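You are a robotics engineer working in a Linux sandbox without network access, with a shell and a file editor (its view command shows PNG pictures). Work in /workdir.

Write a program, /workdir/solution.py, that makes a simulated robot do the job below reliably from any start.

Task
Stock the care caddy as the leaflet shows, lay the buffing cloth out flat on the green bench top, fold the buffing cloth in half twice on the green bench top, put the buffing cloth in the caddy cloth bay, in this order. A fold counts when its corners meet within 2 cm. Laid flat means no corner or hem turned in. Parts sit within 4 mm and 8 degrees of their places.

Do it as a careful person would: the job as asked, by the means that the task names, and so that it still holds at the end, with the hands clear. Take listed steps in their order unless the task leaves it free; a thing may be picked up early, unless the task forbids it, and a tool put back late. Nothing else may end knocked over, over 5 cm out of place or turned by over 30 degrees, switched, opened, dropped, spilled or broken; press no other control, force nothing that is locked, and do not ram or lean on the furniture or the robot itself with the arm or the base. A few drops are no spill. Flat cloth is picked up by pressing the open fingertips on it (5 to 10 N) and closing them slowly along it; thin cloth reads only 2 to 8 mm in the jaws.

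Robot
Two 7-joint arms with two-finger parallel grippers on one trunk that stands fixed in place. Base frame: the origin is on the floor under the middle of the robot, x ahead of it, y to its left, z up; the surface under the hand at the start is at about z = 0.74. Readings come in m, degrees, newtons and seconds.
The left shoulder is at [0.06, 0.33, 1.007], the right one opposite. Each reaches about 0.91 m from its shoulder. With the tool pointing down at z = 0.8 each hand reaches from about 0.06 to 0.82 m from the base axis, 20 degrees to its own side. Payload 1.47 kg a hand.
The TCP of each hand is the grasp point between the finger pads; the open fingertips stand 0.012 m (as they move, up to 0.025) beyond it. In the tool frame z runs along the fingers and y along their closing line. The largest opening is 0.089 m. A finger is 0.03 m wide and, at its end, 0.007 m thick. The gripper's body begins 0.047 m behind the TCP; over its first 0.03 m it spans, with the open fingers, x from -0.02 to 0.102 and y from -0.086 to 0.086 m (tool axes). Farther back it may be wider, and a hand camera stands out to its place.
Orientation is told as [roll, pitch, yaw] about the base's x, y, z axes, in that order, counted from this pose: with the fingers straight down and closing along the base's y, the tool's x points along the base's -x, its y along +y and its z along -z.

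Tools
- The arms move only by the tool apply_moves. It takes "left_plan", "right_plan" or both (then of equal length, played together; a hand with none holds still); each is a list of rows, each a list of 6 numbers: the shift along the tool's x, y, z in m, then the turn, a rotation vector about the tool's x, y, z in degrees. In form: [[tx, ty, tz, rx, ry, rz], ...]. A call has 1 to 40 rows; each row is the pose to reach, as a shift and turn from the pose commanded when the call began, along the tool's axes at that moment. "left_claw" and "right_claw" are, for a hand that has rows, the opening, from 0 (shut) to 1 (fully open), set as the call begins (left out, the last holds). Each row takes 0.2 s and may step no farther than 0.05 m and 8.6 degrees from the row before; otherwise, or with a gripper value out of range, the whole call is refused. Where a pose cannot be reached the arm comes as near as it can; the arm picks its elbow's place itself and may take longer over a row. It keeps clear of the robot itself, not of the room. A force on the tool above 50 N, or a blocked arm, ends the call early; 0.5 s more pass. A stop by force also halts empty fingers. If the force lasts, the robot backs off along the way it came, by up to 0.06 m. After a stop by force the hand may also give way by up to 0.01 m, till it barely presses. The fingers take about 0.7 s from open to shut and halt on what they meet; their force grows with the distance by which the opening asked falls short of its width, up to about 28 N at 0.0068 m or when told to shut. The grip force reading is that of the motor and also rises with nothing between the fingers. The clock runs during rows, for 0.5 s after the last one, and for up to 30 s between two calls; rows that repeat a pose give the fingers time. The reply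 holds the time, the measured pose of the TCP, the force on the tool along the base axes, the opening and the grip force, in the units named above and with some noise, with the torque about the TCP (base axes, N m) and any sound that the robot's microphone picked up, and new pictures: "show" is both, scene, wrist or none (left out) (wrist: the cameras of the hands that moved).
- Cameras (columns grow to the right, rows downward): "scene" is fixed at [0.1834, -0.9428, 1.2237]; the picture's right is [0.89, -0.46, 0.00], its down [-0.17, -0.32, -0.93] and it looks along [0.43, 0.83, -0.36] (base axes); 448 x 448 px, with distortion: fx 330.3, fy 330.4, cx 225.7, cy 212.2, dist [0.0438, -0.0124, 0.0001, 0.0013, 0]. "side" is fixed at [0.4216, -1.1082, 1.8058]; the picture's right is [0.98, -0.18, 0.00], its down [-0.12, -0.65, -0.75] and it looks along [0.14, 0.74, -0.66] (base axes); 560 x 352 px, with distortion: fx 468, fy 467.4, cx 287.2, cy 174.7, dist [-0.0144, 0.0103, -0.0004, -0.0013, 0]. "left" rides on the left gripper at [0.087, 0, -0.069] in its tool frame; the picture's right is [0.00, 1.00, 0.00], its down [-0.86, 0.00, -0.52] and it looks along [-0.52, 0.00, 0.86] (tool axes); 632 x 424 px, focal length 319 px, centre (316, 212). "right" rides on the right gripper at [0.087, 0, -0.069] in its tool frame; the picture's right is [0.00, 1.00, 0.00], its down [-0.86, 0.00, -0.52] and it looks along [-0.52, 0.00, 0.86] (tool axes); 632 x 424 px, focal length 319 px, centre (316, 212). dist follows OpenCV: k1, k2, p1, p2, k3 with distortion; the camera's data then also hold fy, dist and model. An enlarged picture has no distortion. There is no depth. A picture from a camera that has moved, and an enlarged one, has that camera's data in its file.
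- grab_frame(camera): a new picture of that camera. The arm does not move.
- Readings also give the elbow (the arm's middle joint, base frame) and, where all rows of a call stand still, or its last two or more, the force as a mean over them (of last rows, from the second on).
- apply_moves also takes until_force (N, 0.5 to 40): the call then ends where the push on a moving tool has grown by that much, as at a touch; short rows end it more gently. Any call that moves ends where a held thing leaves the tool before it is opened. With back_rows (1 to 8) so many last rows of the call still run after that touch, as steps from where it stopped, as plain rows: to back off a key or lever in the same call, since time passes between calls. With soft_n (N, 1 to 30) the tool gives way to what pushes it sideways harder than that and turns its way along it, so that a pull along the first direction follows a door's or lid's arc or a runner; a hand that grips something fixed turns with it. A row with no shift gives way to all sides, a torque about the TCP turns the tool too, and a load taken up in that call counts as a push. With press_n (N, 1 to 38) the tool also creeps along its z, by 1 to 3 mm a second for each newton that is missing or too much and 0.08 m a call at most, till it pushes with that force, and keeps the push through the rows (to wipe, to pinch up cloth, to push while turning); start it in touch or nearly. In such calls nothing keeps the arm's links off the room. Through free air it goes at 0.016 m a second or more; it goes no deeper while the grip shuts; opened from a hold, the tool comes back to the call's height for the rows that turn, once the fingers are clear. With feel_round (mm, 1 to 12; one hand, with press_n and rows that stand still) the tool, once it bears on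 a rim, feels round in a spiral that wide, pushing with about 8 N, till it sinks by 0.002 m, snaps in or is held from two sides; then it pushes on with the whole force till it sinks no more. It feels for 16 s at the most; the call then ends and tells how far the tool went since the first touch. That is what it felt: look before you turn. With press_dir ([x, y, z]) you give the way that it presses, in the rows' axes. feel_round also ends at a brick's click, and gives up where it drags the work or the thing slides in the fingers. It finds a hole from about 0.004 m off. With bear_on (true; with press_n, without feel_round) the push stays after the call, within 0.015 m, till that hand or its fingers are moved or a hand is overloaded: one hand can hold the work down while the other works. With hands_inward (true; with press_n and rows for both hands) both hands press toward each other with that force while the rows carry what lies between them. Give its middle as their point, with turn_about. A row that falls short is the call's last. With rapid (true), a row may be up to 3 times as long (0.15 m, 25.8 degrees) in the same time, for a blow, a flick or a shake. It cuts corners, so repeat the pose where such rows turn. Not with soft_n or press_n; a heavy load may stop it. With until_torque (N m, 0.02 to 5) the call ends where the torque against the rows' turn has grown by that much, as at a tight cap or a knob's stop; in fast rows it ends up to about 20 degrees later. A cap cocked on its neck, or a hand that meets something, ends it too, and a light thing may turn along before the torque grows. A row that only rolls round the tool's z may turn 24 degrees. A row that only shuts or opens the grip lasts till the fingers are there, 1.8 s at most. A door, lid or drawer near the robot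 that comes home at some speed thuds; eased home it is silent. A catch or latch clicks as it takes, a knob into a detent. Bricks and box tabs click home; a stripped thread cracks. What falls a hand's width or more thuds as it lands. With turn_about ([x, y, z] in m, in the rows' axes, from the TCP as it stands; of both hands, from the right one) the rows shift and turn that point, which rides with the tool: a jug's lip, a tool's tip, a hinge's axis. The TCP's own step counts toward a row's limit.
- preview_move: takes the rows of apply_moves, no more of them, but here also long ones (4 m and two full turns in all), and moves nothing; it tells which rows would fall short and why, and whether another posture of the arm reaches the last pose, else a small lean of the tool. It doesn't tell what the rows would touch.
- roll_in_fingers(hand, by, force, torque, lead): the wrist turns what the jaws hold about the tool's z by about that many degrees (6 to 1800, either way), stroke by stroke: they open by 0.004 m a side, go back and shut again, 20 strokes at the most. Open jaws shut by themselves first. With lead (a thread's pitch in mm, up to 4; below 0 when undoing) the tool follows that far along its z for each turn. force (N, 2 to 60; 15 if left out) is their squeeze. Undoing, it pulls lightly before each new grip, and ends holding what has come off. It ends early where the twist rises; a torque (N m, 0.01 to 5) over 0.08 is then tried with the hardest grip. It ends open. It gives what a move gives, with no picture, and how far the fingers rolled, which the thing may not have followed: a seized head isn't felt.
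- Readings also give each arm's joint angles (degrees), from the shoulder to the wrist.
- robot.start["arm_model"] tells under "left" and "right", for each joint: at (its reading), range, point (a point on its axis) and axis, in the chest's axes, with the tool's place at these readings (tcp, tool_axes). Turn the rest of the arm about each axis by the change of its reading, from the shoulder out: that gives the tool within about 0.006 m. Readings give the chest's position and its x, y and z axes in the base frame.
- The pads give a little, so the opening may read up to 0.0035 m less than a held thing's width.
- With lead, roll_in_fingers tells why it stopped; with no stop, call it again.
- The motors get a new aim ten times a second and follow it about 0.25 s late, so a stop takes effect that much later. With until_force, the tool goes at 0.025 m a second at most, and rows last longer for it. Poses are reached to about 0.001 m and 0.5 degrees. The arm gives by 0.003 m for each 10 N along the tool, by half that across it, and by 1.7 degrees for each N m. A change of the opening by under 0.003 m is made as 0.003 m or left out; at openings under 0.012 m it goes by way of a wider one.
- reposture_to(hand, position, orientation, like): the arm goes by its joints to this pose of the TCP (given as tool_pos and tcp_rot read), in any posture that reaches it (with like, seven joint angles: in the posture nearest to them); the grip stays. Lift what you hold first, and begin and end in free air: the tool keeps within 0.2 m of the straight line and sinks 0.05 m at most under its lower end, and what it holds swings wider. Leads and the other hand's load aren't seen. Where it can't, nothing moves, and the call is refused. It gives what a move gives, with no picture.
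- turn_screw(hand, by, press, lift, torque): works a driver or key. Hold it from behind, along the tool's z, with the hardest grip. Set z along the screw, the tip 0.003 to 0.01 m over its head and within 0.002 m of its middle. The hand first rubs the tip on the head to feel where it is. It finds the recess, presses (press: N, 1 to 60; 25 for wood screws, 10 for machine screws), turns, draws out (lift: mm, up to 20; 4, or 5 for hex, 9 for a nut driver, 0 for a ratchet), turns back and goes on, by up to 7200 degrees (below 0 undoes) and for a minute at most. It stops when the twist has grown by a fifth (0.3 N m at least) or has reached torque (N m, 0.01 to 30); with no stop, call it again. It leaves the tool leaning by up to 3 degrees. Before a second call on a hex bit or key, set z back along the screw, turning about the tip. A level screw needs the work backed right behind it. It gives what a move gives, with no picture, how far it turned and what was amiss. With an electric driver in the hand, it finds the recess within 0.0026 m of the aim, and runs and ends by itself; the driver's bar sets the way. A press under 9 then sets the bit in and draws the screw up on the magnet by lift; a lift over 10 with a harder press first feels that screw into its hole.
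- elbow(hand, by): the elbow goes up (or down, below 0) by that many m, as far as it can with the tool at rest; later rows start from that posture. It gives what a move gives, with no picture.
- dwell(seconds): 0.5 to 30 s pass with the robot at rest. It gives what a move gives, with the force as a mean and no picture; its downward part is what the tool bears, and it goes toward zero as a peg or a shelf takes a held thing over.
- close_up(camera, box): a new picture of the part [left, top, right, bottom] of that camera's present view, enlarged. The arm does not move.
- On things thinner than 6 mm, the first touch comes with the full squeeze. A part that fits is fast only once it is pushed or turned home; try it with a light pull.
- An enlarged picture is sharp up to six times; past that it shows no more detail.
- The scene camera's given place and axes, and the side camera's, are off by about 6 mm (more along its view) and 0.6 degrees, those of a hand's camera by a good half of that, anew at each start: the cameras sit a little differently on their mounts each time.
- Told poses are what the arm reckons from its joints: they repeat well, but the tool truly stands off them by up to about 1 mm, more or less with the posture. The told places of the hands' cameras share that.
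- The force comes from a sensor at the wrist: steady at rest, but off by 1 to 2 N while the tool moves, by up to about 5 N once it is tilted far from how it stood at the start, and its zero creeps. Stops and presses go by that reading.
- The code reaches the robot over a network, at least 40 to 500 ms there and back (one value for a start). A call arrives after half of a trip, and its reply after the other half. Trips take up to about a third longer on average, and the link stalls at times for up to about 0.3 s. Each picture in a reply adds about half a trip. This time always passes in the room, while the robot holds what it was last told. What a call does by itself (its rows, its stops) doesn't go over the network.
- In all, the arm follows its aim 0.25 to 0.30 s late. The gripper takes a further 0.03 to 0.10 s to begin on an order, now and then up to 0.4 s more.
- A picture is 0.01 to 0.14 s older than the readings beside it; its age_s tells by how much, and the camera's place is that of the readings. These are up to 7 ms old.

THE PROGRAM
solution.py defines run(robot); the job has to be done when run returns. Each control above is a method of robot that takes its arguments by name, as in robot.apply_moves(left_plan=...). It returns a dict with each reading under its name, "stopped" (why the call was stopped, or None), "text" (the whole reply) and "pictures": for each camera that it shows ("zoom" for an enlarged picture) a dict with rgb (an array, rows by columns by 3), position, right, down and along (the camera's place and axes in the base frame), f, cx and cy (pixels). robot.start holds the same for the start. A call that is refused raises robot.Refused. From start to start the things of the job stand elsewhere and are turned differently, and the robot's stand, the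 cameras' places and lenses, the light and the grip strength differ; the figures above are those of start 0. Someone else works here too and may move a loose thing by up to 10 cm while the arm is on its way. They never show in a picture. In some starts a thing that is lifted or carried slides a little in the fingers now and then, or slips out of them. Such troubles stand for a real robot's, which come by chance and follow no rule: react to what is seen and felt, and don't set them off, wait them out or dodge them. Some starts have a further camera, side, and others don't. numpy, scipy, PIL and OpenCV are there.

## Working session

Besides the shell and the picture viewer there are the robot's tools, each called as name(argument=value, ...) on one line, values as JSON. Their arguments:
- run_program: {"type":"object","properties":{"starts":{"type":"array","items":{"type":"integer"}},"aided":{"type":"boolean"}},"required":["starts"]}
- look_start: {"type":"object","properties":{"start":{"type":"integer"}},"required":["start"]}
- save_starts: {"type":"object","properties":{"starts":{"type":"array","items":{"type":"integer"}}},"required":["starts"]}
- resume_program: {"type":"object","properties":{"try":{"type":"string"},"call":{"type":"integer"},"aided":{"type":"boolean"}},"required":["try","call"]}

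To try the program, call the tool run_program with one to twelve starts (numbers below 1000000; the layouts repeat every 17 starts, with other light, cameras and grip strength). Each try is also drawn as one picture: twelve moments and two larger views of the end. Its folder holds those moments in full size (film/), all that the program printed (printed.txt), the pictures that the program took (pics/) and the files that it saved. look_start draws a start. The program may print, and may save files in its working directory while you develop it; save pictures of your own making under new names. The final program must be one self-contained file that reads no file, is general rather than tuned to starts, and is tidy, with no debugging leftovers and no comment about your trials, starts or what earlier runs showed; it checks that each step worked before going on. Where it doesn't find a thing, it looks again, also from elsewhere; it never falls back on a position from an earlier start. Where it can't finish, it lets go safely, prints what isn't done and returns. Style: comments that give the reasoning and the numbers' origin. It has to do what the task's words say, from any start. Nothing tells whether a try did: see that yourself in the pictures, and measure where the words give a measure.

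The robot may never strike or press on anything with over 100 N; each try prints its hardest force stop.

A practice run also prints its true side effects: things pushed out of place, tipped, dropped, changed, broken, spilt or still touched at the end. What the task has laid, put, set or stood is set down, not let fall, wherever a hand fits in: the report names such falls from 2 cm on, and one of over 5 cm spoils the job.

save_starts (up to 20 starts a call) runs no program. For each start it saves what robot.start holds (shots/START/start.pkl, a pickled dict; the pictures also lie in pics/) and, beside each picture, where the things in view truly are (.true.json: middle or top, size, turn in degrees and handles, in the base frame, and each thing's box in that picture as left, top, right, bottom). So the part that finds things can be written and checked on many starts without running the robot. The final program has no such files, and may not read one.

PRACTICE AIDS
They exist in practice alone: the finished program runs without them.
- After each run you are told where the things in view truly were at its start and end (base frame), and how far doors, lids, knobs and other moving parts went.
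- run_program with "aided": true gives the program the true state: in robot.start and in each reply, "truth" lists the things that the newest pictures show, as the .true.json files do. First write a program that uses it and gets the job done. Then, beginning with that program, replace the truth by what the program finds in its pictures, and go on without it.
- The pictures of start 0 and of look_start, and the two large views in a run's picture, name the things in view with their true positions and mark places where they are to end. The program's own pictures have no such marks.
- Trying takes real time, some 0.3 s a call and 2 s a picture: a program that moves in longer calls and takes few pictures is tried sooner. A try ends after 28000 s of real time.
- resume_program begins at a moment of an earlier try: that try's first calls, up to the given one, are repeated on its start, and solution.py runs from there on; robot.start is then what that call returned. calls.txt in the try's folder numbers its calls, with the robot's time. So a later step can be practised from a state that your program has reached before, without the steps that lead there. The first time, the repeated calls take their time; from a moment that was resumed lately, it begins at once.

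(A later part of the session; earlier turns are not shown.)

```bash
cd /workdir; ls; ls dev; wc -l dev/[a-h]_*.py; cat mk.sh vv.sh
```

```text
__pycache__
dev
dev_bak1
dev_bak10
dev_bak2
dev_bak3
dev_bak4
dev_bak5
dev_bak6
dev_bak7
dev_bak8
dev_bak9
mk.sh
pics
runs
shots
solution.py
start0
summ.py
v
vv.sh
a_motion.py
b_view.py
both.sh
c1.py
c_find.py
d_bench.py
dbg.py
e1.py
e2.py
e3.py
e3h.py
e4.py
e5.py
e_stock.py
ed.py
f_cloth.py
fake.py
fitik.py
g_cloth.py
h_run.py
kin0.py
ld.py
lib0.py
mkres.py
near.pkl
quiet.py
r1.py
r2.py
res.py
rows.py
show.py
story.py
sum.py
t_br.py
t_cad.py
t_cal.py
t_cm.py
t_col.py
t_col2.py
t_edge.py
t_er.py
t_f1.py
t_f2.py
t_f3.py
t_find.py
t_h2.py
t_heap.py
t_ih.py
t_item.py
t_item2.py
t_kin.py
t_l.py
t_l2.py
t_l3.py
t_lay.py
t_m.py
t_near.py
t_o.py
t_plan.py
t_prof.py
t_prof2.py
t_reach.py
t_rect.py
t_s.py
t_tab.py
t_v.py
t_w23.py
t_who.py
t_why.py
t_why2.py
t_wood.py
t_ws.py
v.py
wr.py
x0.py
x1.py
x10.py
x11.py
x12.py
x13.py
x14.py
x15.py
x16.py
x17.py
x18.py
x19.py
x2.py
x20.py
x21.py
x22.py
x23.py
x24.py
x25.py
x26.py
x27.py
x28.py
x3.py
x4.py
x5.py
x6.py
x7.py
x8.py
x9.py
xs.py
   427 dev/a_motion.py
   208 dev/b_view.py
   465 dev/c_find.py
   258 dev/d_bench.py
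   319 dev/e_stock.py
   172 dev/f_cloth.py
   548 dev/g_cloth.py
    15 dev/h_run.py
  2412 total
#!/bin/sh
cd /workdir/dev && cat [a-h]_*.py dbg.py "$@" > ../solution.py && python3 -m py_compile ../solution.py && wc -l ../solution.py
#!/bin/sh
echo "V=dict($2)" > /workdir/dev/v.py; cd /workdir; ./mk.sh quiet.py r1.py c1.py res.py v.py $1 >/dev/null
```

```bash
cd /workdir; cat dev/a_motion.py
```

```text
import itertools

import cv2
import numpy as np
from scipy import ndimage, optimize
from scipy.spatial.distance import cdist
from scipy.spatial.transform import Rotation

HANDS = ("left", "right")
OTHER = {"left": "right", "right": "left"}
UP = np.array([0.0, 0.0, 1.0])
BENCH = 0.74                                # height of the bench top, as given

# ---------------------------------------------------------------------------
# The hand, from the robot's description
# ---------------------------------------------------------------------------
FINGERS_DOWN = np.diag([-1.0, 1.0, -1.0])   # tool axes at roll = pitch = yaw = 0
FULL_OPENING = 0.089
CAMERA_AT = np.array([0.087, 0.0, -0.069])  # in the tool's frame


class Failed(Exception):
    """A step could not be done; the text says which."""


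def tip_length(opening):
    """How far the fingertips stand beyond the TCP. They swing on links, from
    0.012 m when open to 0.025 m (the values between: touched on the bench)."""
    return float(np.interp(opening, [0.0, 0.022, 0.044, 0.067, 0.089],
                           [0.0242, 0.025, 0.0237, 0.0195, 0.012]))


def hand_boxes(opening):
    """The hand as boxes (two corners each, tool frame), measured in pictures
    of one hand taken by the other. The first ten are the fingers and their links."""
    tip, pad = tip_length(opening), opening / 2
    finger = [(0.0, 0.008, 0.008), (0.008, 0.040, 0.014), (0.040, 0.052, 0.024),
              (0.052, 0.064, 0.033), (0.064, 0.095, 0.044)]     # from and to (behind the tip), thickness
    boxes = [[(-0.016, side * pad, tip - end), (0.016, side * (pad + thick), tip - start)]
             for side in (1, -1) for start, end, thick in finger]
    boxes += [[(-0.024, -0.053, -0.100), (0.030, 0.053, -0.047)],     # body
              [(-0.038, -0.053, -0.190), (0.038, 0.053, -0.100)],
              [(-0.058, -0.016, -0.122), (-0.030, 0.016, -0.080)],    # box on its back
              [(0.030, -0.006, -0.130), (0.075, 0.006, -0.090)],      # the camera and its stalk
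              [(0.073, -0.016, -0.100), (0.112, 0.016, -0.063)]]
    return np.array(boxes)


def box_points(box, spacing):
    """Points on a box's faces, corners included, at most `spacing` apart."""
    counts = np.ceil(np.abs(box[1] - box[0]) / spacing).astype(int) + 1
    index = np.indices(counts).reshape(3, -1).T
    index = index[((index == 0) | (index == counts - 1)).any(1)]
    return box[0] + index / (counts - 1) * (box[1] - box[0])


def hand_points(opening, spacing=0.011):
    return np.vstack([box_points(box, spacing) for box in hand_boxes(opening)])


class Block:
    """An obstacle: a box whose upright edges are rounded by `radius`, so also a cylinder."""

    def __init__(self, centre, axes, half, radius=0.0):
        self.centre, self.axes, self.half, self.radius = centre, axes, np.array(half), radius

    def points(self):
        return self.centre + box_points(np.array([-self.half, self.half]), 0.05) @ self.axes.T

    def distance(self, points):
        beyond = np.maximum(np.abs((points - self.centre) @ self.axes) - self.half, 0)
        sideways = np.maximum(np.hypot(beyond[..., 0], beyond[..., 1]) - self.radius, 0)
        return np.hypot(sideways, beyond[..., 2])


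def turn(axis, angle):
    """Rotation matrix about a unit axis, angle in radians (Rodrigues)."""
    x, y, z = axis
    cross = np.array([[0, -z, y], [z, 0, -x], [-y, x, 0]])
    return np.eye(3) + np.sin(angle) * cross + (1 - np.cos(angle)) * cross @ cross


def rotvec(matrix):
    return Rotation.from_matrix(matrix).as_rotvec()


def heading(degrees):
    """Level unit vector at that angle from the base's x."""
    return np.array([np.cos(np.radians(degrees)), np.sin(np.radians(degrees)), 0.0])


def bearing(vector):
    return float(np.degrees(np.arctan2(vector[1], vector[0])))


def wrap(degrees, period=360.0):
    return (degrees + period / 2) % period - period / 2


def unit(vector):
    return np.asarray(vector, float) / max(np.linalg.norm(vector), 1e-9)


def at(xy, z):
    return np.array([xy[0], xy[1], z], float)


def attitude(yaw, lean=0.0, toward=0.0):
    """Tool axes: fingers down, turned by yaw, then leant so that the tips
    swing by `lean` degrees toward the heading `toward`."""
    return (turn(np.cross(heading(toward), UP), np.radians(lean))
            @ turn(UP, np.radians(yaw)) @ FINGERS_DOWN)


# ---------------------------------------------------------------------------
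# Kinematics. The robot does not keep its arms off the room, so every path is
# first played through on this model.
# ---------------------------------------------------------------------------
class Chain:
    """One arm, built from robot.start["arm_model"]."""

    HAND = hand_points(0.06, spacing=0.035)

    def __init__(self, model, chest):
        self.zero = np.radians(model["at"])
        self.limits = np.radians(model["range"])
        self.points = np.array(model["point"]) + chest
        self.axes = np.array([unit(a) for a in model["axis"]])
        self.tcp = np.array(model["tcp"]) + chest
        self.tool = np.array(model["tool_axes"]).T
        self.shoulder = self.points[0]

    def forward(self, q):
        """TCP, tool axes, and each joint's point and axis at the angles q."""
        rot, shift = np.eye(3), np.zeros(3)
        points, axes = np.empty((7, 3)), np.empty((7, 3))
        for i in range(7):
            points[i] = rot @ self.points[i] + shift
            axes[i] = rot @ self.axes[i]
            rot = rot @ turn(self.axes[i], q[i] - self.zero[i])
            shift = points[i] - rot @ self.points[i]
        return rot @ self.tcp + shift, rot @ self.tool, points, axes

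    @staticmethod
    def swivel(points):
        """Angle of the elbow about the line shoulder-wrist; 0 is on top, and
        it grows toward the robot's left."""
        line = unit(points[4] - points[0])
        left = unit(np.cross(UP, line))
        elbow = points[3] - points[0]
        return np.arctan2(elbow @ left, elbow @ np.cross(line, left))

    def solve(self, q, pos, rot, swivel=None, rounds=8):
        """Joint angles for a pose by least-norm steps from q, which is how
        the robot itself picks its elbow. None if the pose is not reached."""
        q = np.array(q, float)
        for _ in range(rounds):
            p, r, points, axes = self.forward(q)
            error = np.r_[pos - p, rotvec(rot @ r.T)]
            jac = np.vstack([np.cross(axes, p - points).T, axes.T])
            if swivel is not None:
                now = self.swivel(points)
                slope = [(self.swivel(self.forward(q + 1e-4 * e)[2]) - now) / 1e-4
                         for e in np.eye(7)]
                jac = np.vstack([jac, 0.2 * np.array(slope)])
                error = np.r_[error, 0.2 * (swivel - now)]
            if np.abs(error).max() < 3e-4:
                return q
            step = jac.T @ np.linalg.solve(jac @ jac.T + 1e-5 * np.eye(len(error)), error)
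            q += step * min(1.0, 0.4 / np.abs(step).max())
        return None

    def posture(self, pos, rot, swivel, like=None):
        """Joint angles with the elbow above, swung by `swivel` (radians). The shoulder's three
        joints can put it there in two ways; the one is taken that is nearer to the angles `like`."""
        azimuth = np.radians(bearing(pos - self.shoulder))
        sense = self.axes[0][2]        # the left arm counts its odd joints the other way
        side = np.sign(swivel)
        seed = np.array([sense * (azimuth + 1.3 * side), 0.5 * abs(side),
                         -sense * 1.3 * side, 1.9, 0.0, 1.2, 0.0])
        r = self.forward(seed)[1]
        seed[6] = sense * np.arctan2(rot[:, 0] @ r[:, 1], rot[:, 0] @ r[:, 0])
        q = self.solve(seed, pos, rot, swivel, rounds=40)
        if q is None:
            return None
        twins = np.array([q, np.r_[q[0] + np.pi, -q[1], q[2] + np.pi, q[3:]]])
        twins[:, 0::2] = wrap(twins[:, 0::2], 2 * np.pi)
        if like is None or np.argmin(np.abs(twins - like)[:, :3].sum(1)) == 0:
            return twins[0]
        return self.solve(twins[1], pos, rot, swivel)

    def spheres(self, q):
        """Centres and radii of spheres round the links and on the hand. The
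        housings at the elbow stand 0.115 m out to one side, those at the wrist 0.08 m."""
        p, r, points, axes = self.forward(q)
        elbow, wrist = points[3], points[4]
        housing = elbow + 0.07 * axes[3]
        arm = [elbow, housing, points[2], 0.6 * housing + 0.4 * wrist, 0.3 * elbow + 0.7 * wrist,
               wrist + 0.035 * axes[5], wrist - 0.035 * axes[5], points[6]]
        return (np.vstack([arm, p - 0.21 * r[:, 2], p + self.HAND @ r.T]),
                np.r_[np.full(9, 0.048), np.zeros(len(self.HAND))])


def between(start, goal, share, spin):
    """The pose part of the way from start to goal. `spin` adds whole turns
    about the fingers' axis, to go round the way that joint 7 has room for."""
    (p0, r0), (p1, r1) = start, goal
    axis = np.cross(r0[:, 2], r1[:, 2])
    swing = np.arctan2(np.linalg.norm(axis), r0[:, 2] @ r1[:, 2])
    axis = unit(axis)
    rest = (turn(axis, swing) @ r0).T @ r1
    twist = np.arctan2(rest[1, 0], rest[0, 0]) + 2 * np.pi * spin
    return (p0 + share * (p1 - p0), turn(axis, share * swing) @ r0 @ turn(UP, share * twist),
            np.degrees(np.hypot(swing, twist)))


class Rig:
    """The robot, moved by poses in the base frame."""

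    # Swivels of the elbows to choose from, the usual one first. The left elbow leans inward, away
    # from the wall, and so far that the upper arm does not pass the upright, where it could flip.
    SWIVELS = {"left": np.radians([-30, -45, -60, -15, -75, 20, 40]), "right": np.radians([0, -25, -50, 20])}
    # Room kept to the joints' ends (degrees): near them the robot swings its elbow.
    MARGIN = np.radians([[12, 12, 12, 22, 12, 12, 35], [12, 12, 12, 10, 12, 12, 35]])

    def __init__(self, robot):
        self.robot = robot
        self.now = robot.start
        chest = np.array(robot.start["chest position"])
        self.chain = {h: Chain(robot.start["arm_model"][h], chest) for h in HANDS}
        self.mount = {h: np.zeros(6) for h in HANDS}   # the cameras' errors, once measured
        self.light = {}                                # the green top's colour in each
        self.wall_y = None
        self.obstacles = []      # Blocks that the whole arm keeps off

    def call(self, name, **args):
        reply = getattr(self.robot, name)(**args)
        if "left_tool_pos" in reply:
            self.now = reply
        return reply

    def pose(self, hand):
        rot = Rotation.from_euler("xyz", self.now[hand + "_tcp_rot"], degrees=True)
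        return np.array(self.now[hand + "_tool_pos"]), rot.as_matrix() @ FINGERS_DOWN

    def joints(self):
        return {h: np.radians(self.now[h + "_joint angles"]) for h in HANDS}

    def opening(self, hand):
        return self.now[hand + "_gripper_width"]

    # -- planning -------------------------------------------------------------
    def room(self, joints, hands):
        """The least distance of these arms from the wall, the obstacles and the other arm. The
        robot itself halts where a link comes within 0.03 m of the other arm, so that much is taken off."""
        spheres = {h: self.chain[h].spheres(joints[h]) for h in HANDS}
        (left, left_radii), (right, right_radii) = spheres.values()
        link = (left_radii[:, None] + right_radii) > 0
        least = (cdist(left, right) - left_radii[:, None] - right_radii - np.where(link, 0.035, 0.012)).min()
        for centres, radii in (spheres[h] for h in hands):
            if self.wall_y is not None:
                least = min(least, (self.wall_y - centres[:, 1] - radii).min())
            for block in self.obstacles:
                least = min(least, (block.distance(centres) - radii).min())
        return least

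    def slack(self, joints, hands):
        """The least room that any joint has beyond its margin (radians). An upper arm that
        comes upright with the elbow bent sideways can flip over, so that counts as an end too."""
        least = np.inf
        for q, limits in ((joints[h], self.chain[h].limits) for h in hands):
            upright = max(abs(q[1]) - np.radians(15), 0.6 - abs(np.sin(q[2])))
            least = min(least, upright, (np.array([q - limits[:, 0], limits[:, 1] - q]) - self.MARGIN).min())
        return least

    def follow(self, joints, rows, lenient=False):
        """Joint angles after the hands' rows, or None if an arm falls short or comes
        too near a joint's end or an obstacle (unless it is leaving). What was planned
        is done leniently, as an elbow is never quite where the plan had it."""
        slack = min(self.slack(joints, rows) - 0.03, 0) - 0.12 * lenient
        room = min(self.room(joints, rows) - 0.004, 0.008) - 0.004 * lenient
        joints = dict(joints)
        for poses in zip(*rows.values()):
            for hand, pose in zip(rows, poses):
                joints[hand] = self.chain[hand].solve(joints[hand], *pose)
                if joints[hand] is None:
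                    return None
            if self.slack(joints, rows) < slack or self.room(joints, rows) < room:
                return None
        return joints

    def way(self, paths, joints=None, lenient=False):
        """The whole turns about the fingers (see `between`) with which the hands get along
        their paths, and the joint angles then; None for both if they can't."""
        joints = joints or self.joints()
        starts = {h: self.chain[h].forward(joints[h])[:2] for h in paths}
        for turns in itertools.product((0, 1, -1), repeat=len(paths)):
            spins = dict(zip(paths, turns))
            end = self.follow(joints, self.rows(starts, paths, 0.05, 12.0, spins), lenient)
            if end is not None:
                return spins, end
        return None, None

    def postures(self, poses, choices=None, room=0.012):
        """One after another, the joint angles that put these hands at their poses with that much room."""
        found = {h: {} for h in poses}
        orders = itertools.product(*(range(len(self.SWIVELS[h][:choices])) for h in poses))
        for order in sorted(orders, key=sum):
            joints = self.joints()
            for hand, i in zip(poses, order):
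                if i not in found[hand]:
                    usual = found[hand].get(0)
                    q = self.chain[hand].posture(*poses[hand], self.SWIVELS[hand][i], usual)
                    # The elbow has to get there from its usual place without the upper arm passing the upright.
                    found[hand][i] = None if i and q is not None and q[1] * usual[1] < 0 and abs(usual[1]) > 0.26 else q
                joints[hand] = found[hand][i]
                if found[hand].get(0) is None:      # out of reach, whatever the elbow does
                    return
            if all(q is not None for q in joints.values()):
                if self.slack(joints, poses) >= 0 and self.room(joints, poses) >= room:
                    yield joints

    def rehearsals(self, paths, choices=None, room=0.012):
        """One after another, the joint angles at the paths' first poses from which the hands get through the rest."""
        starts = {h: path[0] for h, path in paths.items()}
        rows = self.rows(starts, {h: path[1:] for h, path in paths.items()}, 0.06, 15.0)
        return (joints for joints in self.postures(starts, choices, room) if self.follow(joints, rows) is not None)

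    def rehearse(self, paths, choices=None):
        return next(self.rehearsals(paths, choices), None)

    def fits(self, hand, poses):
        """Whether the hand, in its usual posture, can go through these poses."""
        return self.rehearse({hand: poses}, choices=1) is not None

    @staticmethod
    def rows(starts, paths, step, degrees, spins=None):
        """The hands' paths, cut alike into rows of at most step and degrees."""
        here = dict(starts)
        rows = {h: [] for h in paths}
        for i in range(len(next(iter(paths.values())))):
            spin = {h: spins[h] if spins and i == 0 else 0 for h in paths}
            count = max(max(np.linalg.norm(paths[h][i][0] - here[h][0]) / step,
                            between(here[h], paths[h][i], 0, spin[h])[2] / degrees) for h in paths)
            count = max(1, int(np.ceil(count)))
            for h in paths:
                rows[h] += [between(here[h], paths[h][i], k / count, spin[h])[:2]
                            for k in range(1, count + 1)]
                here[h] = paths[h][i]
        return rows

    # -- moving ---------------------------------------------------------------
    def play(self, paths, step=0.04, degrees=8.0, hold=0, grip=None, anyway=False, **options):
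        """Move the hands together through their lists of (position, axes).
        `anyway` is for short moves that must not be refused, such as letting go and lifting off."""
        spins = self.way(paths)[0] or self.way(paths, lenient=True)[0]
        if spins is None and not anyway:
            raise Failed(f"there is no clear way for the {' and '.join(paths)} arm")
        starts = {h: self.pose(h) for h in paths}
        rows = {h: r + r[-1:] * hold for h, r in self.rows(starts, paths, step, degrees, spins).items()}
        for first in range(0, len(next(iter(rows.values()))), 40):
            for h in paths:
                pos, rot = starts[h]
                part = rows[h][first:first + 40]
                options[h + "_plan"] = [np.r_[(p - pos) @ rot, np.degrees(rotvec(rot.T @ r))].tolist()
                                        for p, r in part]
                if grip is not None:
                    options[h + "_claw"] = float(np.clip(grip / FULL_OPENING, 0, 1))
                starts[h] = part[-1]
            reply = self.call("apply_moves", **options)
            if reply["stopped"]:
                break
        return reply

    def go(self, hand, pos, rot=None, **options):
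        rot = self.pose(hand)[1] if rot is None else rot
        return self.play({hand: [(np.asarray(pos, float), rot)]}, **options)

    def grip(self, hands, opening, rows=1, **options):
        """Set the opening (m) with the arms at rest."""
        for h in [hands] if isinstance(hands, str) else hands:
            options[h + "_plan"] = [[0.0] * 6] * rows
            options[h + "_claw"] = float(np.clip(opening / FULL_OPENING, 0, 1))
        return self.call("apply_moves", **options)

    def swing_elbow(self, hand, goal=None, tolerance=8.0):
        """Bring the elbow to where it is at the joint angles `goal`, or to its usual place. The robot goes there
        by its joints; in steps of 25 degrees that leaves the tool where it is. But from a posture of another kind
        the tool swings wide, which is only done high above the things: False if it is not done for that reason."""
        chain, (pos, rot), joints = self.chain[hand], self.pose(hand), self.joints()
        now = chain.swivel(chain.forward(joints[hand])[2])
        swivel = self.SWIVELS[hand][0] if goal is None else chain.swivel(chain.forward(goal)[2])
        last = chain.posture(pos, rot, swivel, goal)
        if last is None or np.abs(last - joints[hand]).max() < np.radians(tolerance):
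            return True
        if self.slack({**joints, hand: last}, [hand]) < -0.2 or self.room({**joints, hand: last}, [hand]) < 0:
            return True
        steps = [joints[hand]]
        for value in np.linspace(now, swivel, int(np.ceil(abs(swivel - now) / np.radians(25))) + 1)[1:-1]:
            q = chain.solve(steps[-1], pos, rot, value, rounds=30)
            if q is not None and self.slack({hand: q}, [hand]) > -0.15:
                steps.append(q)
        steps.append(last)
        for passed in (np.linspace(a, b, 9) for a, b in zip(steps, steps[1:])):
            swept = np.array([chain.spheres(q)[0][-len(chain.HAND):] for q in passed])
            room = min(self.room({**joints, hand: q}, [hand]) for q in passed)
            if np.abs(swept - swept[0]).max() > 0.03 and (swept[..., 2].min() < BENCH + 0.14 or room < -0.03):
                return False
        try:
            for q in steps[1:]:
                self.call("reposture_to", hand=hand, position=pos.tolist(),
                          orientation=list(self.now[hand + "_tcp_rot"]), like=np.degrees(q).tolist())
        except self.robot.Refused:
            pass        # nothing has moved then, and the next move is checked from where the elbow is
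        return True

    def prepare(self, paths):
        """Swing the elbows, if need be, so that the hands get along these paths. False if they can't."""
        if self.way(paths)[0] is not None:
            return True
        room = min(self.room(self.joints(), paths) - 0.004, 0.012)
        for joints in itertools.islice(self.rehearsals({h: [self.pose(h)] + p for h, p in paths.items()}, room=room), 3):
            for hand in paths:
                self.swing_elbow(hand, joints[hand], 2.0)
            if self.way(paths)[0] is not None:
                return True
        return self.way(paths, lenient=True)[0] is not None
```

```bash
cd /workdir; cat dev/d_bench.py dev/b_view.py
```

```text
# ---------------------------------------------------------------------------
# What is known of the room, and getting about in it
# ---------------------------------------------------------------------------
HOVER = 0.90        # TCP height at which the fingertips clear the tallest bottle by 0.02 m


class Bench:
    """Looks round, keeps track of the things, and takes the hands from place to place."""

    def __init__(self, robot):
        self.rig = Rig(robot)
        self.steps = leaflet_steps()
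        self.parts = sum(self.steps, [])
        self.caddy = self.leaflet = self.front = self.heap = None
        self.views = [hand_view(self.rig, hand, robot.start) for hand in HANDS]
        self.map_room()

    # -- the room ---------------------------------------------------------------
    def map_room(self):
        """The bench's edges, the leaflet and the caddy, from the pictures so far."""
        front, left = green_edges(self.views)
        self.front = self.front if front is None else front
        if left is not None:
            self.rig.wall_y = left - 0.012      # the edge is good to that much
        self.leaflet = Leaflet.find(self.views)
        self.rig.obstacles = [] if self.leaflet is None else Leaflet.blocks(self.leaflet)
        self.caddy = self.caddy or Caddy.find(self.views)

    def get_ready(self):
        """The hands start with joint 7 near its end, where the elbows would swing out. The left elbow has
        to pass the upright to get to its place; with the hand high and well out, that swings it least."""
        rig = self.rig
        rig.play({"left": [(at((0.48, rig.pose("left")[0][1]), 1.07), attitude(150))],
                  "right": [(rig.pose("right")[0], attitude(-120))]})
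        for hand in HANDS:
            rig.swing_elbow(hand)

    def look_round(self):
        """Get the arms ready, find the caddy and measure the cameras' mounts on it."""
        rig = self.rig
        self.get_ready()
        if rig.wall_y is None:
            self.views.append(self.look_from("left", [(rig.pose("left")[0], attitude(90))]))
            self.map_room()
        self.park("left")
        for spot in ((0.55, -0.15), (0.55, 0.1), (0.5, -0.4)):
            if self.caddy is None:
                self.views.append(self.overview("right", spot, 0.42))
                self.map_room()
        if self.caddy is None:
            raise Failed("the caddy is not to be seen")
        self.calibrate()
        self.views.append(self.overview("right", self.caddy.point((-0.10, 0.06), BENCH), 0.42))
        self.map_room()
        for part in self.parts:
            best = 0.0
            for view in self.views[::-1]:
                pose, value = part.find(view, self.mask(view, part), self.floor()) if best < 0.6 else (None, 0)
                if pose is not None and value > best:
                    part.pose, best = pose, value

    def calibrate(self):
        """Pockets leave 1 mm of play and the camera's place is told to 3.5 mm only.
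        Seen from three sides, the caddy's edges give both its pose and that error."""
        centre = self.caddy.point((0, -0.08), HOVER + 0.01)
        azimuth = bearing(centre - self.rig.chain["right"].shoulder)
        views = [self.look_from("right", [self.leant("right", centre - back * heading(yaw), attitude(yaw))
                                          for back in (0.0, 0.03, -0.03, 0.06)])
                 for yaw in azimuth + np.array([290, 180, 70])]
        self.caddy = Caddy.find(views, self.caddy.pose[:2])
        if self.caddy is None:
            raise Failed("the caddy is not to be seen")
        self.caddy.fit(views)
        self.rig.mount["right"] = self.caddy.fit(views, mount=np.zeros(6))
        self.views[HANDS.index("right")].seat(self.rig.mount["right"])
        self.views += views

    # -- getting about ----------------------------------------------------------
    def leant(self, hand, pos, rot):
        """The pose, with the fingers leant outward (or, close by, inward) as
        far as the arm's reach needs; or None."""
        outward = at(pos - self.rig.chain[hand].shoulder, 0)
        for lean in np.radians([0, 10, 20, 30]) * np.sign(np.linalg.norm(outward) - 0.45):
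            pose = pos, turn(np.cross(unit(outward), UP), lean) @ rot
            if self.rig.fits(hand, [pose]):
                return pose
        return None

    def travel(self, hand, pose, **options):
        """Go to a pose above the things on the bench; if the straight way is barred,
        by way of a point where the arm and the wrist are in the middle of their ranges."""
        rig, shoulder = self.rig, self.rig.chain[hand].shoulder
        pos, rot = rig.pose(hand)
        if pos[2] < HOVER - 0.05:
            path = {hand: [self.leant(hand, at(pos, HOVER), rot) or (at(pos, HOVER), rot)]}
            rig.prepare(path)
            rig.play(path, anyway=True)

        def via(end, height):
            azimuth = bearing(end[0] - shoulder)
            point = at(shoulder + 0.42 * heading(azimuth), max(end[0][2], height))
            point[1] = min(point[1], (rig.wall_y or 1) - 0.2)
            return point, attitude(azimuth + 180)

        for _ in range(3):
            usual = rig.swing_elbow(hand, tolerance=25 if hand == "right" else 60)
            start = rig.pose(hand)
            paths = [[pose]] + [[via(end, height) for end in ends] + [pose]
                                for height in (0.98, 1.12) for ends in ([pose], [start], [start, pose])]
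            path = next((path for path in paths if usual and rig.prepare({hand: path})), None)
            if path is not None or not rig.fits(hand, [pose]):
                break
            # Boxed in at the edge of its range: toward that middle there is always more room.
            print("   BOXED", hand)
            middle = via(start, 1.1)[0], attitude(bearing(-start[1][:, 0]))
            rig.go(hand, *between(start, middle, 0.5, 0)[:2], step=0.015, degrees=4, anyway=True)
        reply = rig.play({hand: path or [pose]}, **options)
        if reply["stopped"] or np.linalg.norm(rig.pose(hand)[0] - pose[0]) > 0.01:
            raise Failed(f"the {hand} hand did not get to {np.round(pose[0], 3)}")

    def park(self, hand):
        """Out of the other hand's way and sight."""
        y = min(0.48, (self.rig.wall_y or 0.45) - 0.11) if hand == "left" else -0.3
        pos = np.array([0.38, y, 1.0])
        if np.linalg.norm(self.rig.pose(hand)[0] - pos) > 0.02:
            self.travel(hand, (pos, attitude(180)), grip=0.03)

    def look_from(self, hand, poses):
        """A picture from the first of these poses that the arm can take."""
        for pose in poses:
            if pose is not None and self.rig.fits(hand, [pose]):
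                self.travel(hand, pose, hold=1)
                return hand_view(self.rig, hand)
        raise Failed(f"the {hand} hand cannot get its camera there")

    def overview(self, hand, spot, height, yaws=(180, 150, 210, 120, 240), lean=18):
        """A picture from `height` above the bench, nearly straight down on the spot."""
        poses = []
        for back in (0.0, 0.05, 0.1, 0.15):
            for yaw in yaws:
                rot = attitude(yaw, lean, yaw + 180)
                eye = at(spot, BENCH + height) - (back, 0, 0)
                poses.append((eye - rot @ CAMERA_AT, rot))
        return self.look_from(hand, poses)

    # -- the things -------------------------------------------------------------
    def floor(self, near=None, radius=0.0):
        """Points 4 mm apart where a loose part can be: on the bench, on the caddy or in its bay."""
        points = level_grid(*REACHED, 0.004, BENCH).reshape(-1, 3)
        if near is not None:
            points = points[np.linalg.norm(points[:, :2] - near[:2], axis=1) < radius]
        # The bench goes on 0.02 m in front of its green top.
        keep = ((points[:, 0] > (self.front or 0) - 0.015) & (points[:, 1] < (self.rig.wall_y or 1))
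                & (np.abs(points[:, 1] - self.caddy.pose[1] - 0.1) < 0.5))
        for block in self.rig.obstacles:
            keep &= block.distance(points) > 0.006
        points[:, 2] = self.caddy.height(points)
        return points[keep]

    def mask(self, view, but=None):
        """The picture without the leaflet, and without the parts that stand in front of `but`."""
        def away(part):
            return np.inf if part is None or part.pose is None else np.linalg.norm((part.pose[0] - view.pos)[:2])

        bodies = [block.points() for block in self.rig.obstacles]
        if but is not None and but.shape.main == "grey" and self.front is not None:
            # The room's floor, seen past the bench's front, is grey too.
            bodies.append(level_grid((self.front - 0.62, -1), (self.front, 1), 0.04, BENCH).reshape(-1, 3))
        for part in self.parts:
            if away(part) < away(but):
                bodies += part.shape.bodies(*part.pose)
        return view.without(bodies, margin=2)

    def note_parts(self, view, parts, fallen=False):
        """Update these parts' poses from a picture; gives those that it shows."""
        shown = []
        for part in parts:
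            mask, found = self.mask(view, part), (None, 0)
            if part.pose is not None:
                middle = part.block().centre
                found = part.find(view, mask, self.floor(middle, 0.012), not part.upright())
            if found[0] is None:
                found = max((part.find(view, mask, self.floor(), f) for f in {False, fallen}), key=lambda r: r[1])
            if found[0] is not None:
                part.pose, part.sure = found
                shown.append(part)
        return shown

    def hunt(self, part, last=None):
        """Look for a part, standing or fallen, from one place after another."""
        last = last if part.pose is None else part.pose[0]
        part.pose = None
        spots = [self.caddy.point(xy, BENCH) for xy in ((-0.15, -0.08), (-0.1, 0.25), (0.05, -0.15))]
        for yaws in ((180, 150, 210), (100, 120, 80), (270, 250, 290)):
            for spot in ([] if last is None else [last + 0.09 * heading(yaws[0] + 180)]) + spots:
                try:
                    view = self.overview("right", spot, 0.34, yaws, lean=8)
                except Failed:
                    continue
                self.note_parts(view, [p for p in self.parts if p is not part and not p.seated])
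                if self.note_parts(view, [part], fallen=True):
                    return
        raise Failed(f"the {part.name} is not to be seen")

    def clearance(self, points, poses, but=None):
        """The least distance of these points, taken to each of the poses, from the
        other things. The caddy and the bench count 0.01 m more: nothing there tips over."""
        points = np.vstack([pos + points @ rot.T for pos, rot in poses])
        blocks = self.rig.obstacles + [p.block() for p in self.parts if p is not but and p.pose is not None]
        firm = min(self.caddy.distance(points).min(), points[:, 2].min() - BENCH)
        return min([block.distance(points).min() for block in blocks] + [firm + 0.01 * (firm > 0.001)])

    def free_spots(self, part):
        """A few places on the green top, near the part, that are well clear of everything else."""
        points = level_grid((self.front + 0.05, self.caddy.pose[1] - 0.2),
                            (self.caddy.pose[0] + 0.05, self.caddy.pose[1] + 0.35), 0.02, BENCH).reshape(-1, 3)
        blocks = self.rig.obstacles + [p.block() for p in self.parts if p is not part and p.pose is not None]
        room = np.min([block.distance(points) for block in blocks + [self.caddy]], 0)
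        merit = np.minimum(room, 0.07) - 0.1 * np.linalg.norm(points - part.pose[0], axis=1)
        spots = []
        for point in points[np.argsort(-merit)]:
            if len(spots) < 4 and all(np.linalg.norm(point - spot) > 0.05 for spot in spots):
                spots.append(point)
        return spots

    def recheck_caddy(self, view):
        """Fit the caddy's pose afresh to a close picture. False, with the caddy
        found anew, if it is not where it was."""
        filled, mask = [p.key for p in self.parts if p.seated], self.mask(view)
        fresh = Caddy(self.caddy.pose)
        fresh.fit([view], [mask], filled)
        if fresh.misfit > 0.6:
            fresh = Caddy.find([view], self.caddy.pose[:2]) or fresh
            fresh.fit([view], [mask], filled)
        moved = np.linalg.norm((fresh.pose - self.caddy.pose) * (1, 1, 0.1))
        self.misfit = fresh.misfit
        if fresh.misfit < 0.6:
            self.caddy = fresh
            for part in self.parts:
                part.pose = part.seat(fresh) if part.seated else part.pose
        return moved < 0.004 or fresh.misfit > 0.6

    def check_caddy(self):
        """Look whether someone has moved the caddy; if so, look again where it is now."""
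        self.park("left")
        for _ in range(3):
            if self.recheck_caddy(self.overview("right", self.caddy.point((0, 0), BENCH), 0.38)):
                return

    def shows_seated(self, view, part):
        """Whether the part's edges above the rim are where they are when it stands in its pocket."""
        seat, mask = part.seat(self.caddy), self.mask(view, part)
        pose, agreed = part.refine(view, mask, seat, 0.004, part.depth + 0.001)
        likeness = part.shape.likeness(view, pose[0][None], pose[1], mask, part.depth + 0.001)[0]
        print('     seat',part.key,(pose[0]-seat[0])*1e3,round(agreed,2),round(likeness,2))
        return agreed > 0.4 and likeness > 0.2 and np.linalg.norm(pose[0] - seat[0]) < 0.0025


# ---------------------------------------------------------------------------
# Pictures
# ---------------------------------------------------------------------------
# Each camera has its own cast and brightness, so pictures are scaled till the
# green top has this colour. The paints are ranges of hue (degrees), saturation
# and brightness after that, measured on the things and widened for shadows.
GREEN_TOP = np.array([0.6, 1.0, 0.8], np.float32)
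PAINTS = {
    "green": ((128, 172), (0.16, 0.72), (0.20, 1.9)),
    "wood": ((18, 42), (0.38, 0.70), (0.45, 2.3)),
    "orange": ((16, 39), (0.60, 1.00), (0.55, 9.0)),
    "yellow": ((38, 62), (0.55, 1.00), (0.45, 9.0)),
    "red": ((-15, 19), (0.62, 1.00), (0.30, 9.0)),
    "blue": ((198, 230), (0.40, 1.00), (0.35, 9.0)),
    "emerald": ((66, 156), (0.63, 1.00), (0.30, 2.2)),     # glossy: over wood it turns olive
    "grey": ((172, 260), (0.04, 0.40), (0.25, 2.1)),
    "paper": ((-30, 330), (0.00, 0.20), (1.05, 9.0)),
    "white": ((-30, 330), (0.00, 0.26), (0.60, 9.0)),
    "black": ((-30, 330), (0.00, 1.00), (0.00, 1.25)),
}


class View:
    """A picture with its camera. `mount` is how the hand camera truly sits
    against its told place: a shift (m) and a turn (radians) in its own axes.
    `light` is the green top's colour in this camera, if already known."""

    def __init__(self, picture, mount=np.zeros(6), light=None, spare_light=None):
        self.rgb = np.ascontiguousarray(picture["rgb"])
        self.f, self.middle = picture["f"], np.array([picture["cx"], picture["cy"]])
        axes = np.column_stack([picture["right"], picture["down"], picture["along"]])
        self.told = np.array(picture["position"]), Rotation.from_matrix(axes).as_matrix()
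        self.seat(mount)
        smooth = cv2.GaussianBlur(self.rgb.astype(np.float32), (0, 0), 0.8)    # against the grain
        if light is None:
            hue, saturation, value = cv2.split(cv2.cvtColor(smooth, cv2.COLOR_RGB2HSV))
            green = (hue > 115) & (hue < 180) & (saturation > 0.25) & (value > 40)
            light = np.median(smooth[green], 0) if green.mean() > 0.05 else spare_light
        self.light = light
        self.smooth = smooth / 115 if light is None else smooth / light * GREEN_TOP
        self.hue, self.saturation, self.value = cv2.split(cv2.cvtColor(self.smooth, cv2.COLOR_RGB2HSV))
        self.hue[self.hue > 330] -= 360
        self.log = np.log(self.smooth + 0.2)               # in this, edges in shadow count as much
        self.free = np.ones(self.hue.shape, np.float32)    # 0 where the hand hides the room
        self.painted = {}

    def paint(self, name):
        """1 where the picture has that colour, else 0."""
        if name not in self.painted:
            mask = self.free > 0
            for channel, (low, high) in zip((self.hue, self.saturation, self.value), PAINTS[name]):
                mask &= (channel >= low) & (channel <= high)
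            if name == "black":                # a glossy cap's top mirrors the lamp as grey
                mask &= (self.value < 0.75) | (self.saturation < 0.25)
            if name in ("black", "white"):     # as against the green top in shadow, or worn pale
                mask &= (self.hue < 128) | (self.hue > 172) | (self.saturation < 0.2) | (self.value < 0.2)
            self.painted[name] = mask.astype(np.float32)
        return self.painted[name]

    def edges(self):
        """How sharply the colour changes at each pixel; all strong edges count alike."""
        slopes = np.dstack([cv2.Sobel(self.log, cv2.CV_32F, dx, 1 - dx, scale=0.125) for dx in (0, 1)])
        return np.minimum(np.linalg.norm(slopes, axis=2), 0.08)

    def without(self, bodies, margin=3, base=None):
        """A copy of `free` (or base) with these convex point sets blotted out."""
        mask = (self.free if base is None else base).copy()
        for points in bodies:
            points = points[(points - self.pos) @ self.axes[:, 2] > 0.005]
            if len(points) > 2:
                hull = cv2.convexHull(np.clip(self.project(points), -5000, 5000).round().astype(np.int32))
                cv2.fillConvexPoly(mask, hull, 0)
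                if margin:
                    cv2.polylines(mask, [hull], True, 0, 2 * margin)
        return mask

    def seat(self, mount):
        pos, axes = self.told
        self.pos = pos + axes @ mount[:3]
        self.axes = axes @ Rotation.from_rotvec(mount[3:]).as_matrix()

    def project(self, points):
        local = (np.asarray(points) - self.pos) @ self.axes
        return self.f * local[..., :2] / np.maximum(local[..., 2:], 1e-3) + self.middle - 0.5

    def onto(self, pixels, z):
        """Where the rays through these pixels meet the level z."""
        flat = (np.asarray(pixels, float) + 0.5 - self.middle) / self.f
        rays = np.concatenate([flat, np.ones(flat.shape[:-1] + (1,))], -1) @ self.axes.T
        return self.pos + rays * (z - self.pos[2]) / rays[..., 2:]

    def inside(self, pixels, border=0):
        height, width = self.rgb.shape[:2]
        return ((pixels[..., 0] >= border) & (pixels[..., 0] <= width - 1 - border)
                & (pixels[..., 1] >= border) & (pixels[..., 1] <= height - 1 - border))

    @staticmethod
    def sample(image, pixels):
        """The image's values at these pixels (any shape), 0 outside."""
        flat = np.asarray(pixels, np.float32).reshape(-1, 2)
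        padded = np.vstack([flat, np.zeros((1000 - len(flat) % 1000, 2), np.float32)]).reshape(-1, 1000, 2)
        values = cv2.remap(image, np.clip(padded, -9, 9000), None, cv2.INTER_LINEAR)
        return values.reshape((-1,) + image.shape[2:])[:len(flat)].reshape(
            pixels.shape[:-1] + image.shape[2:])


def hand_view(rig, hand, reply=None):
    """A new picture of that hand's camera (or the reply's), with the fingers blotted out."""
    reply = reply or rig.call("grab_frame", camera=hand)
    if "zoom" in reply["pictures"]:         # an enlarged picture is exposed on its own
        view = View(reply["pictures"]["zoom"], rig.mount[hand], spare_light=rig.light.get(hand))
    else:
        view = View(reply["pictures"][hand], rig.mount[hand], rig.light.get(hand))
        rig.light[hand] = view.light
    pos, rot = rig.pose(hand)
    fingers = [pos + box_points(box, 0.02) @ rot.T for box in hand_boxes(rig.opening(hand))[:10]]
    # Until the camera's mount is measured, the fingers may stand 12 px off.
    view.free = view.without(fingers, margin=4 if rig.mount[hand].any() else 14)
    return view


def climb(score, start, steps, rounds=3):
    """Local search for the best score; `score` takes many rows of parameters at once."""
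    offsets = np.indices([3] * len(start)).reshape(len(start), -1).T - 1
    offsets = offsets[np.argsort(np.abs(offsets).sum(1))]      # staying put wins a tie
    best, steps = np.array(start, float), np.array(steps, float)
    while rounds:
        values = score(best + offsets * steps)
        best = best + offsets[np.argmax(values)] * steps
        if np.argmax(values) == 0:
            steps, rounds = steps / 2, rounds - 1
    return best, float(values.max())


def placed(poses, local):
    """Local points put at many level poses (rows of x, y, yaw in radians)."""
    poses = np.asarray(poses, np.float32)
    local = np.asarray(local, np.float32)
    cos, sin = np.cos(poses[..., 2:]), np.sin(poses[..., 2:])
    x = poses[..., :1] + cos * local[:, 0] - sin * local[:, 1]
    y = poses[..., 1:2] + sin * local[:, 0] + cos * local[:, 1]
    return np.stack([x, y, np.broadcast_to(local[:, 2], x.shape)], -1)


def share(view, image, points, least=0.25):
    """For each row of points, the mean of `image` over those in sight; too
    few in sight count as that many, which lowers the result."""
    pixels = view.project(points)
    seen = view.sample(view.free, pixels)
    return (view.sample(image, pixels) * seen).sum(-1) / np.maximum(seen.sum(-1), least * seen.shape[-1])


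def level_grid(low, high, cell, z):
    """Points of a level grid; the first index runs along x, the second along y."""
    cell = np.broadcast_to(cell, 2)
    x, y = np.meshgrid(*(np.arange(low[i], high[i], cell[i]) for i in (0, 1)), indexing="ij")
    return np.stack([x, y, np.full_like(x, z)], -1)


def edge_pixels(view, points):
    """Pixels and unit normals of edges, each given as a point and a second one along it."""
    pixels = view.project(points[:, 0])
    along = view.project(points[:, 1]) - pixels
    normals = np.stack([along[:, 1], -along[:, 0]], 1)
    return pixels, normals / np.maximum(np.linalg.norm(normals, axis=1, keepdims=True), 1e-9)


def find_edges(view, image, points, outward, reach, signed=True):
    """Look for a step in `image` across a model's outline. `points` lie on the
    outline, `outward` points off it. Gives, for each point, the step's pixel,
    the outline's normal in the picture and the step's strength (0: none).
    A signed step has to rise outward; else any change of colour counts."""
    pixels, normals = edge_pixels(view, points)
    off = view.project(points[:, 0] + 0.001 * outward) - pixels
    normals *= np.where((normals * off).sum(1) < 0, -1, 1)[:, None]
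    offsets = np.arange(-reach - 1, reach + 1.01, 0.5)
    lines = pixels[:, None] + offsets[:, None] * normals[:, None]
    profile = view.sample(image, lines)
    slope = profile[:, 2:] - profile[:, :-2]
    slope = slope if signed else np.linalg.norm(slope, axis=-1)
    # Of two like steps the nearer is preferred.
    best = np.argmax((slope * (1 - 0.4 * (offsets[1:-1] / (reach + 1)) ** 2))[:, 1:-1], axis=1) + 1
    index = np.arange(len(best))
    before, peak, after = (slope[index, best + k] for k in (-1, 0, 1))
    shift = np.clip(0.25 * (after - before) / np.maximum(2 * peak - before - after, 1e-6), -0.5, 0.5)
    seen = view.inside(lines[:, 0], 1) & view.inside(lines[:, -1], 1) & (peak >= before) & (peak >= after)
    found = pixels + (offsets[best + 1] + shift)[:, None] * normals
    return found, normals, np.where(seen, np.maximum(peak, 0), 0)


def circle_outline(centre, radius, count):
    """Points on a level circle (each with a second one a little along it), and their outward directions."""
    angles = np.arange(count) * 2 * np.pi / count
    out = np.stack([np.cos(angles), np.sin(angles), np.zeros(count)], 1)
    points = np.asarray(centre) + radius * out
    return np.stack([points, points + 0.001 * np.cross(UP, out)], 1), out


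def line_outline(start, end, outward, count):
    start, end = np.asarray(start, float), np.asarray(end, float)
    points = start + np.linspace(0.1, 0.9, count)[:, None] * (end - start)
    return np.stack([points, points + 0.001 * unit(end - start)], 1), np.tile(outward, (count, 1))


def joined(parts):
    return np.concatenate([p[0] for p in parts]), np.concatenate([p[1] for p in parts])
```

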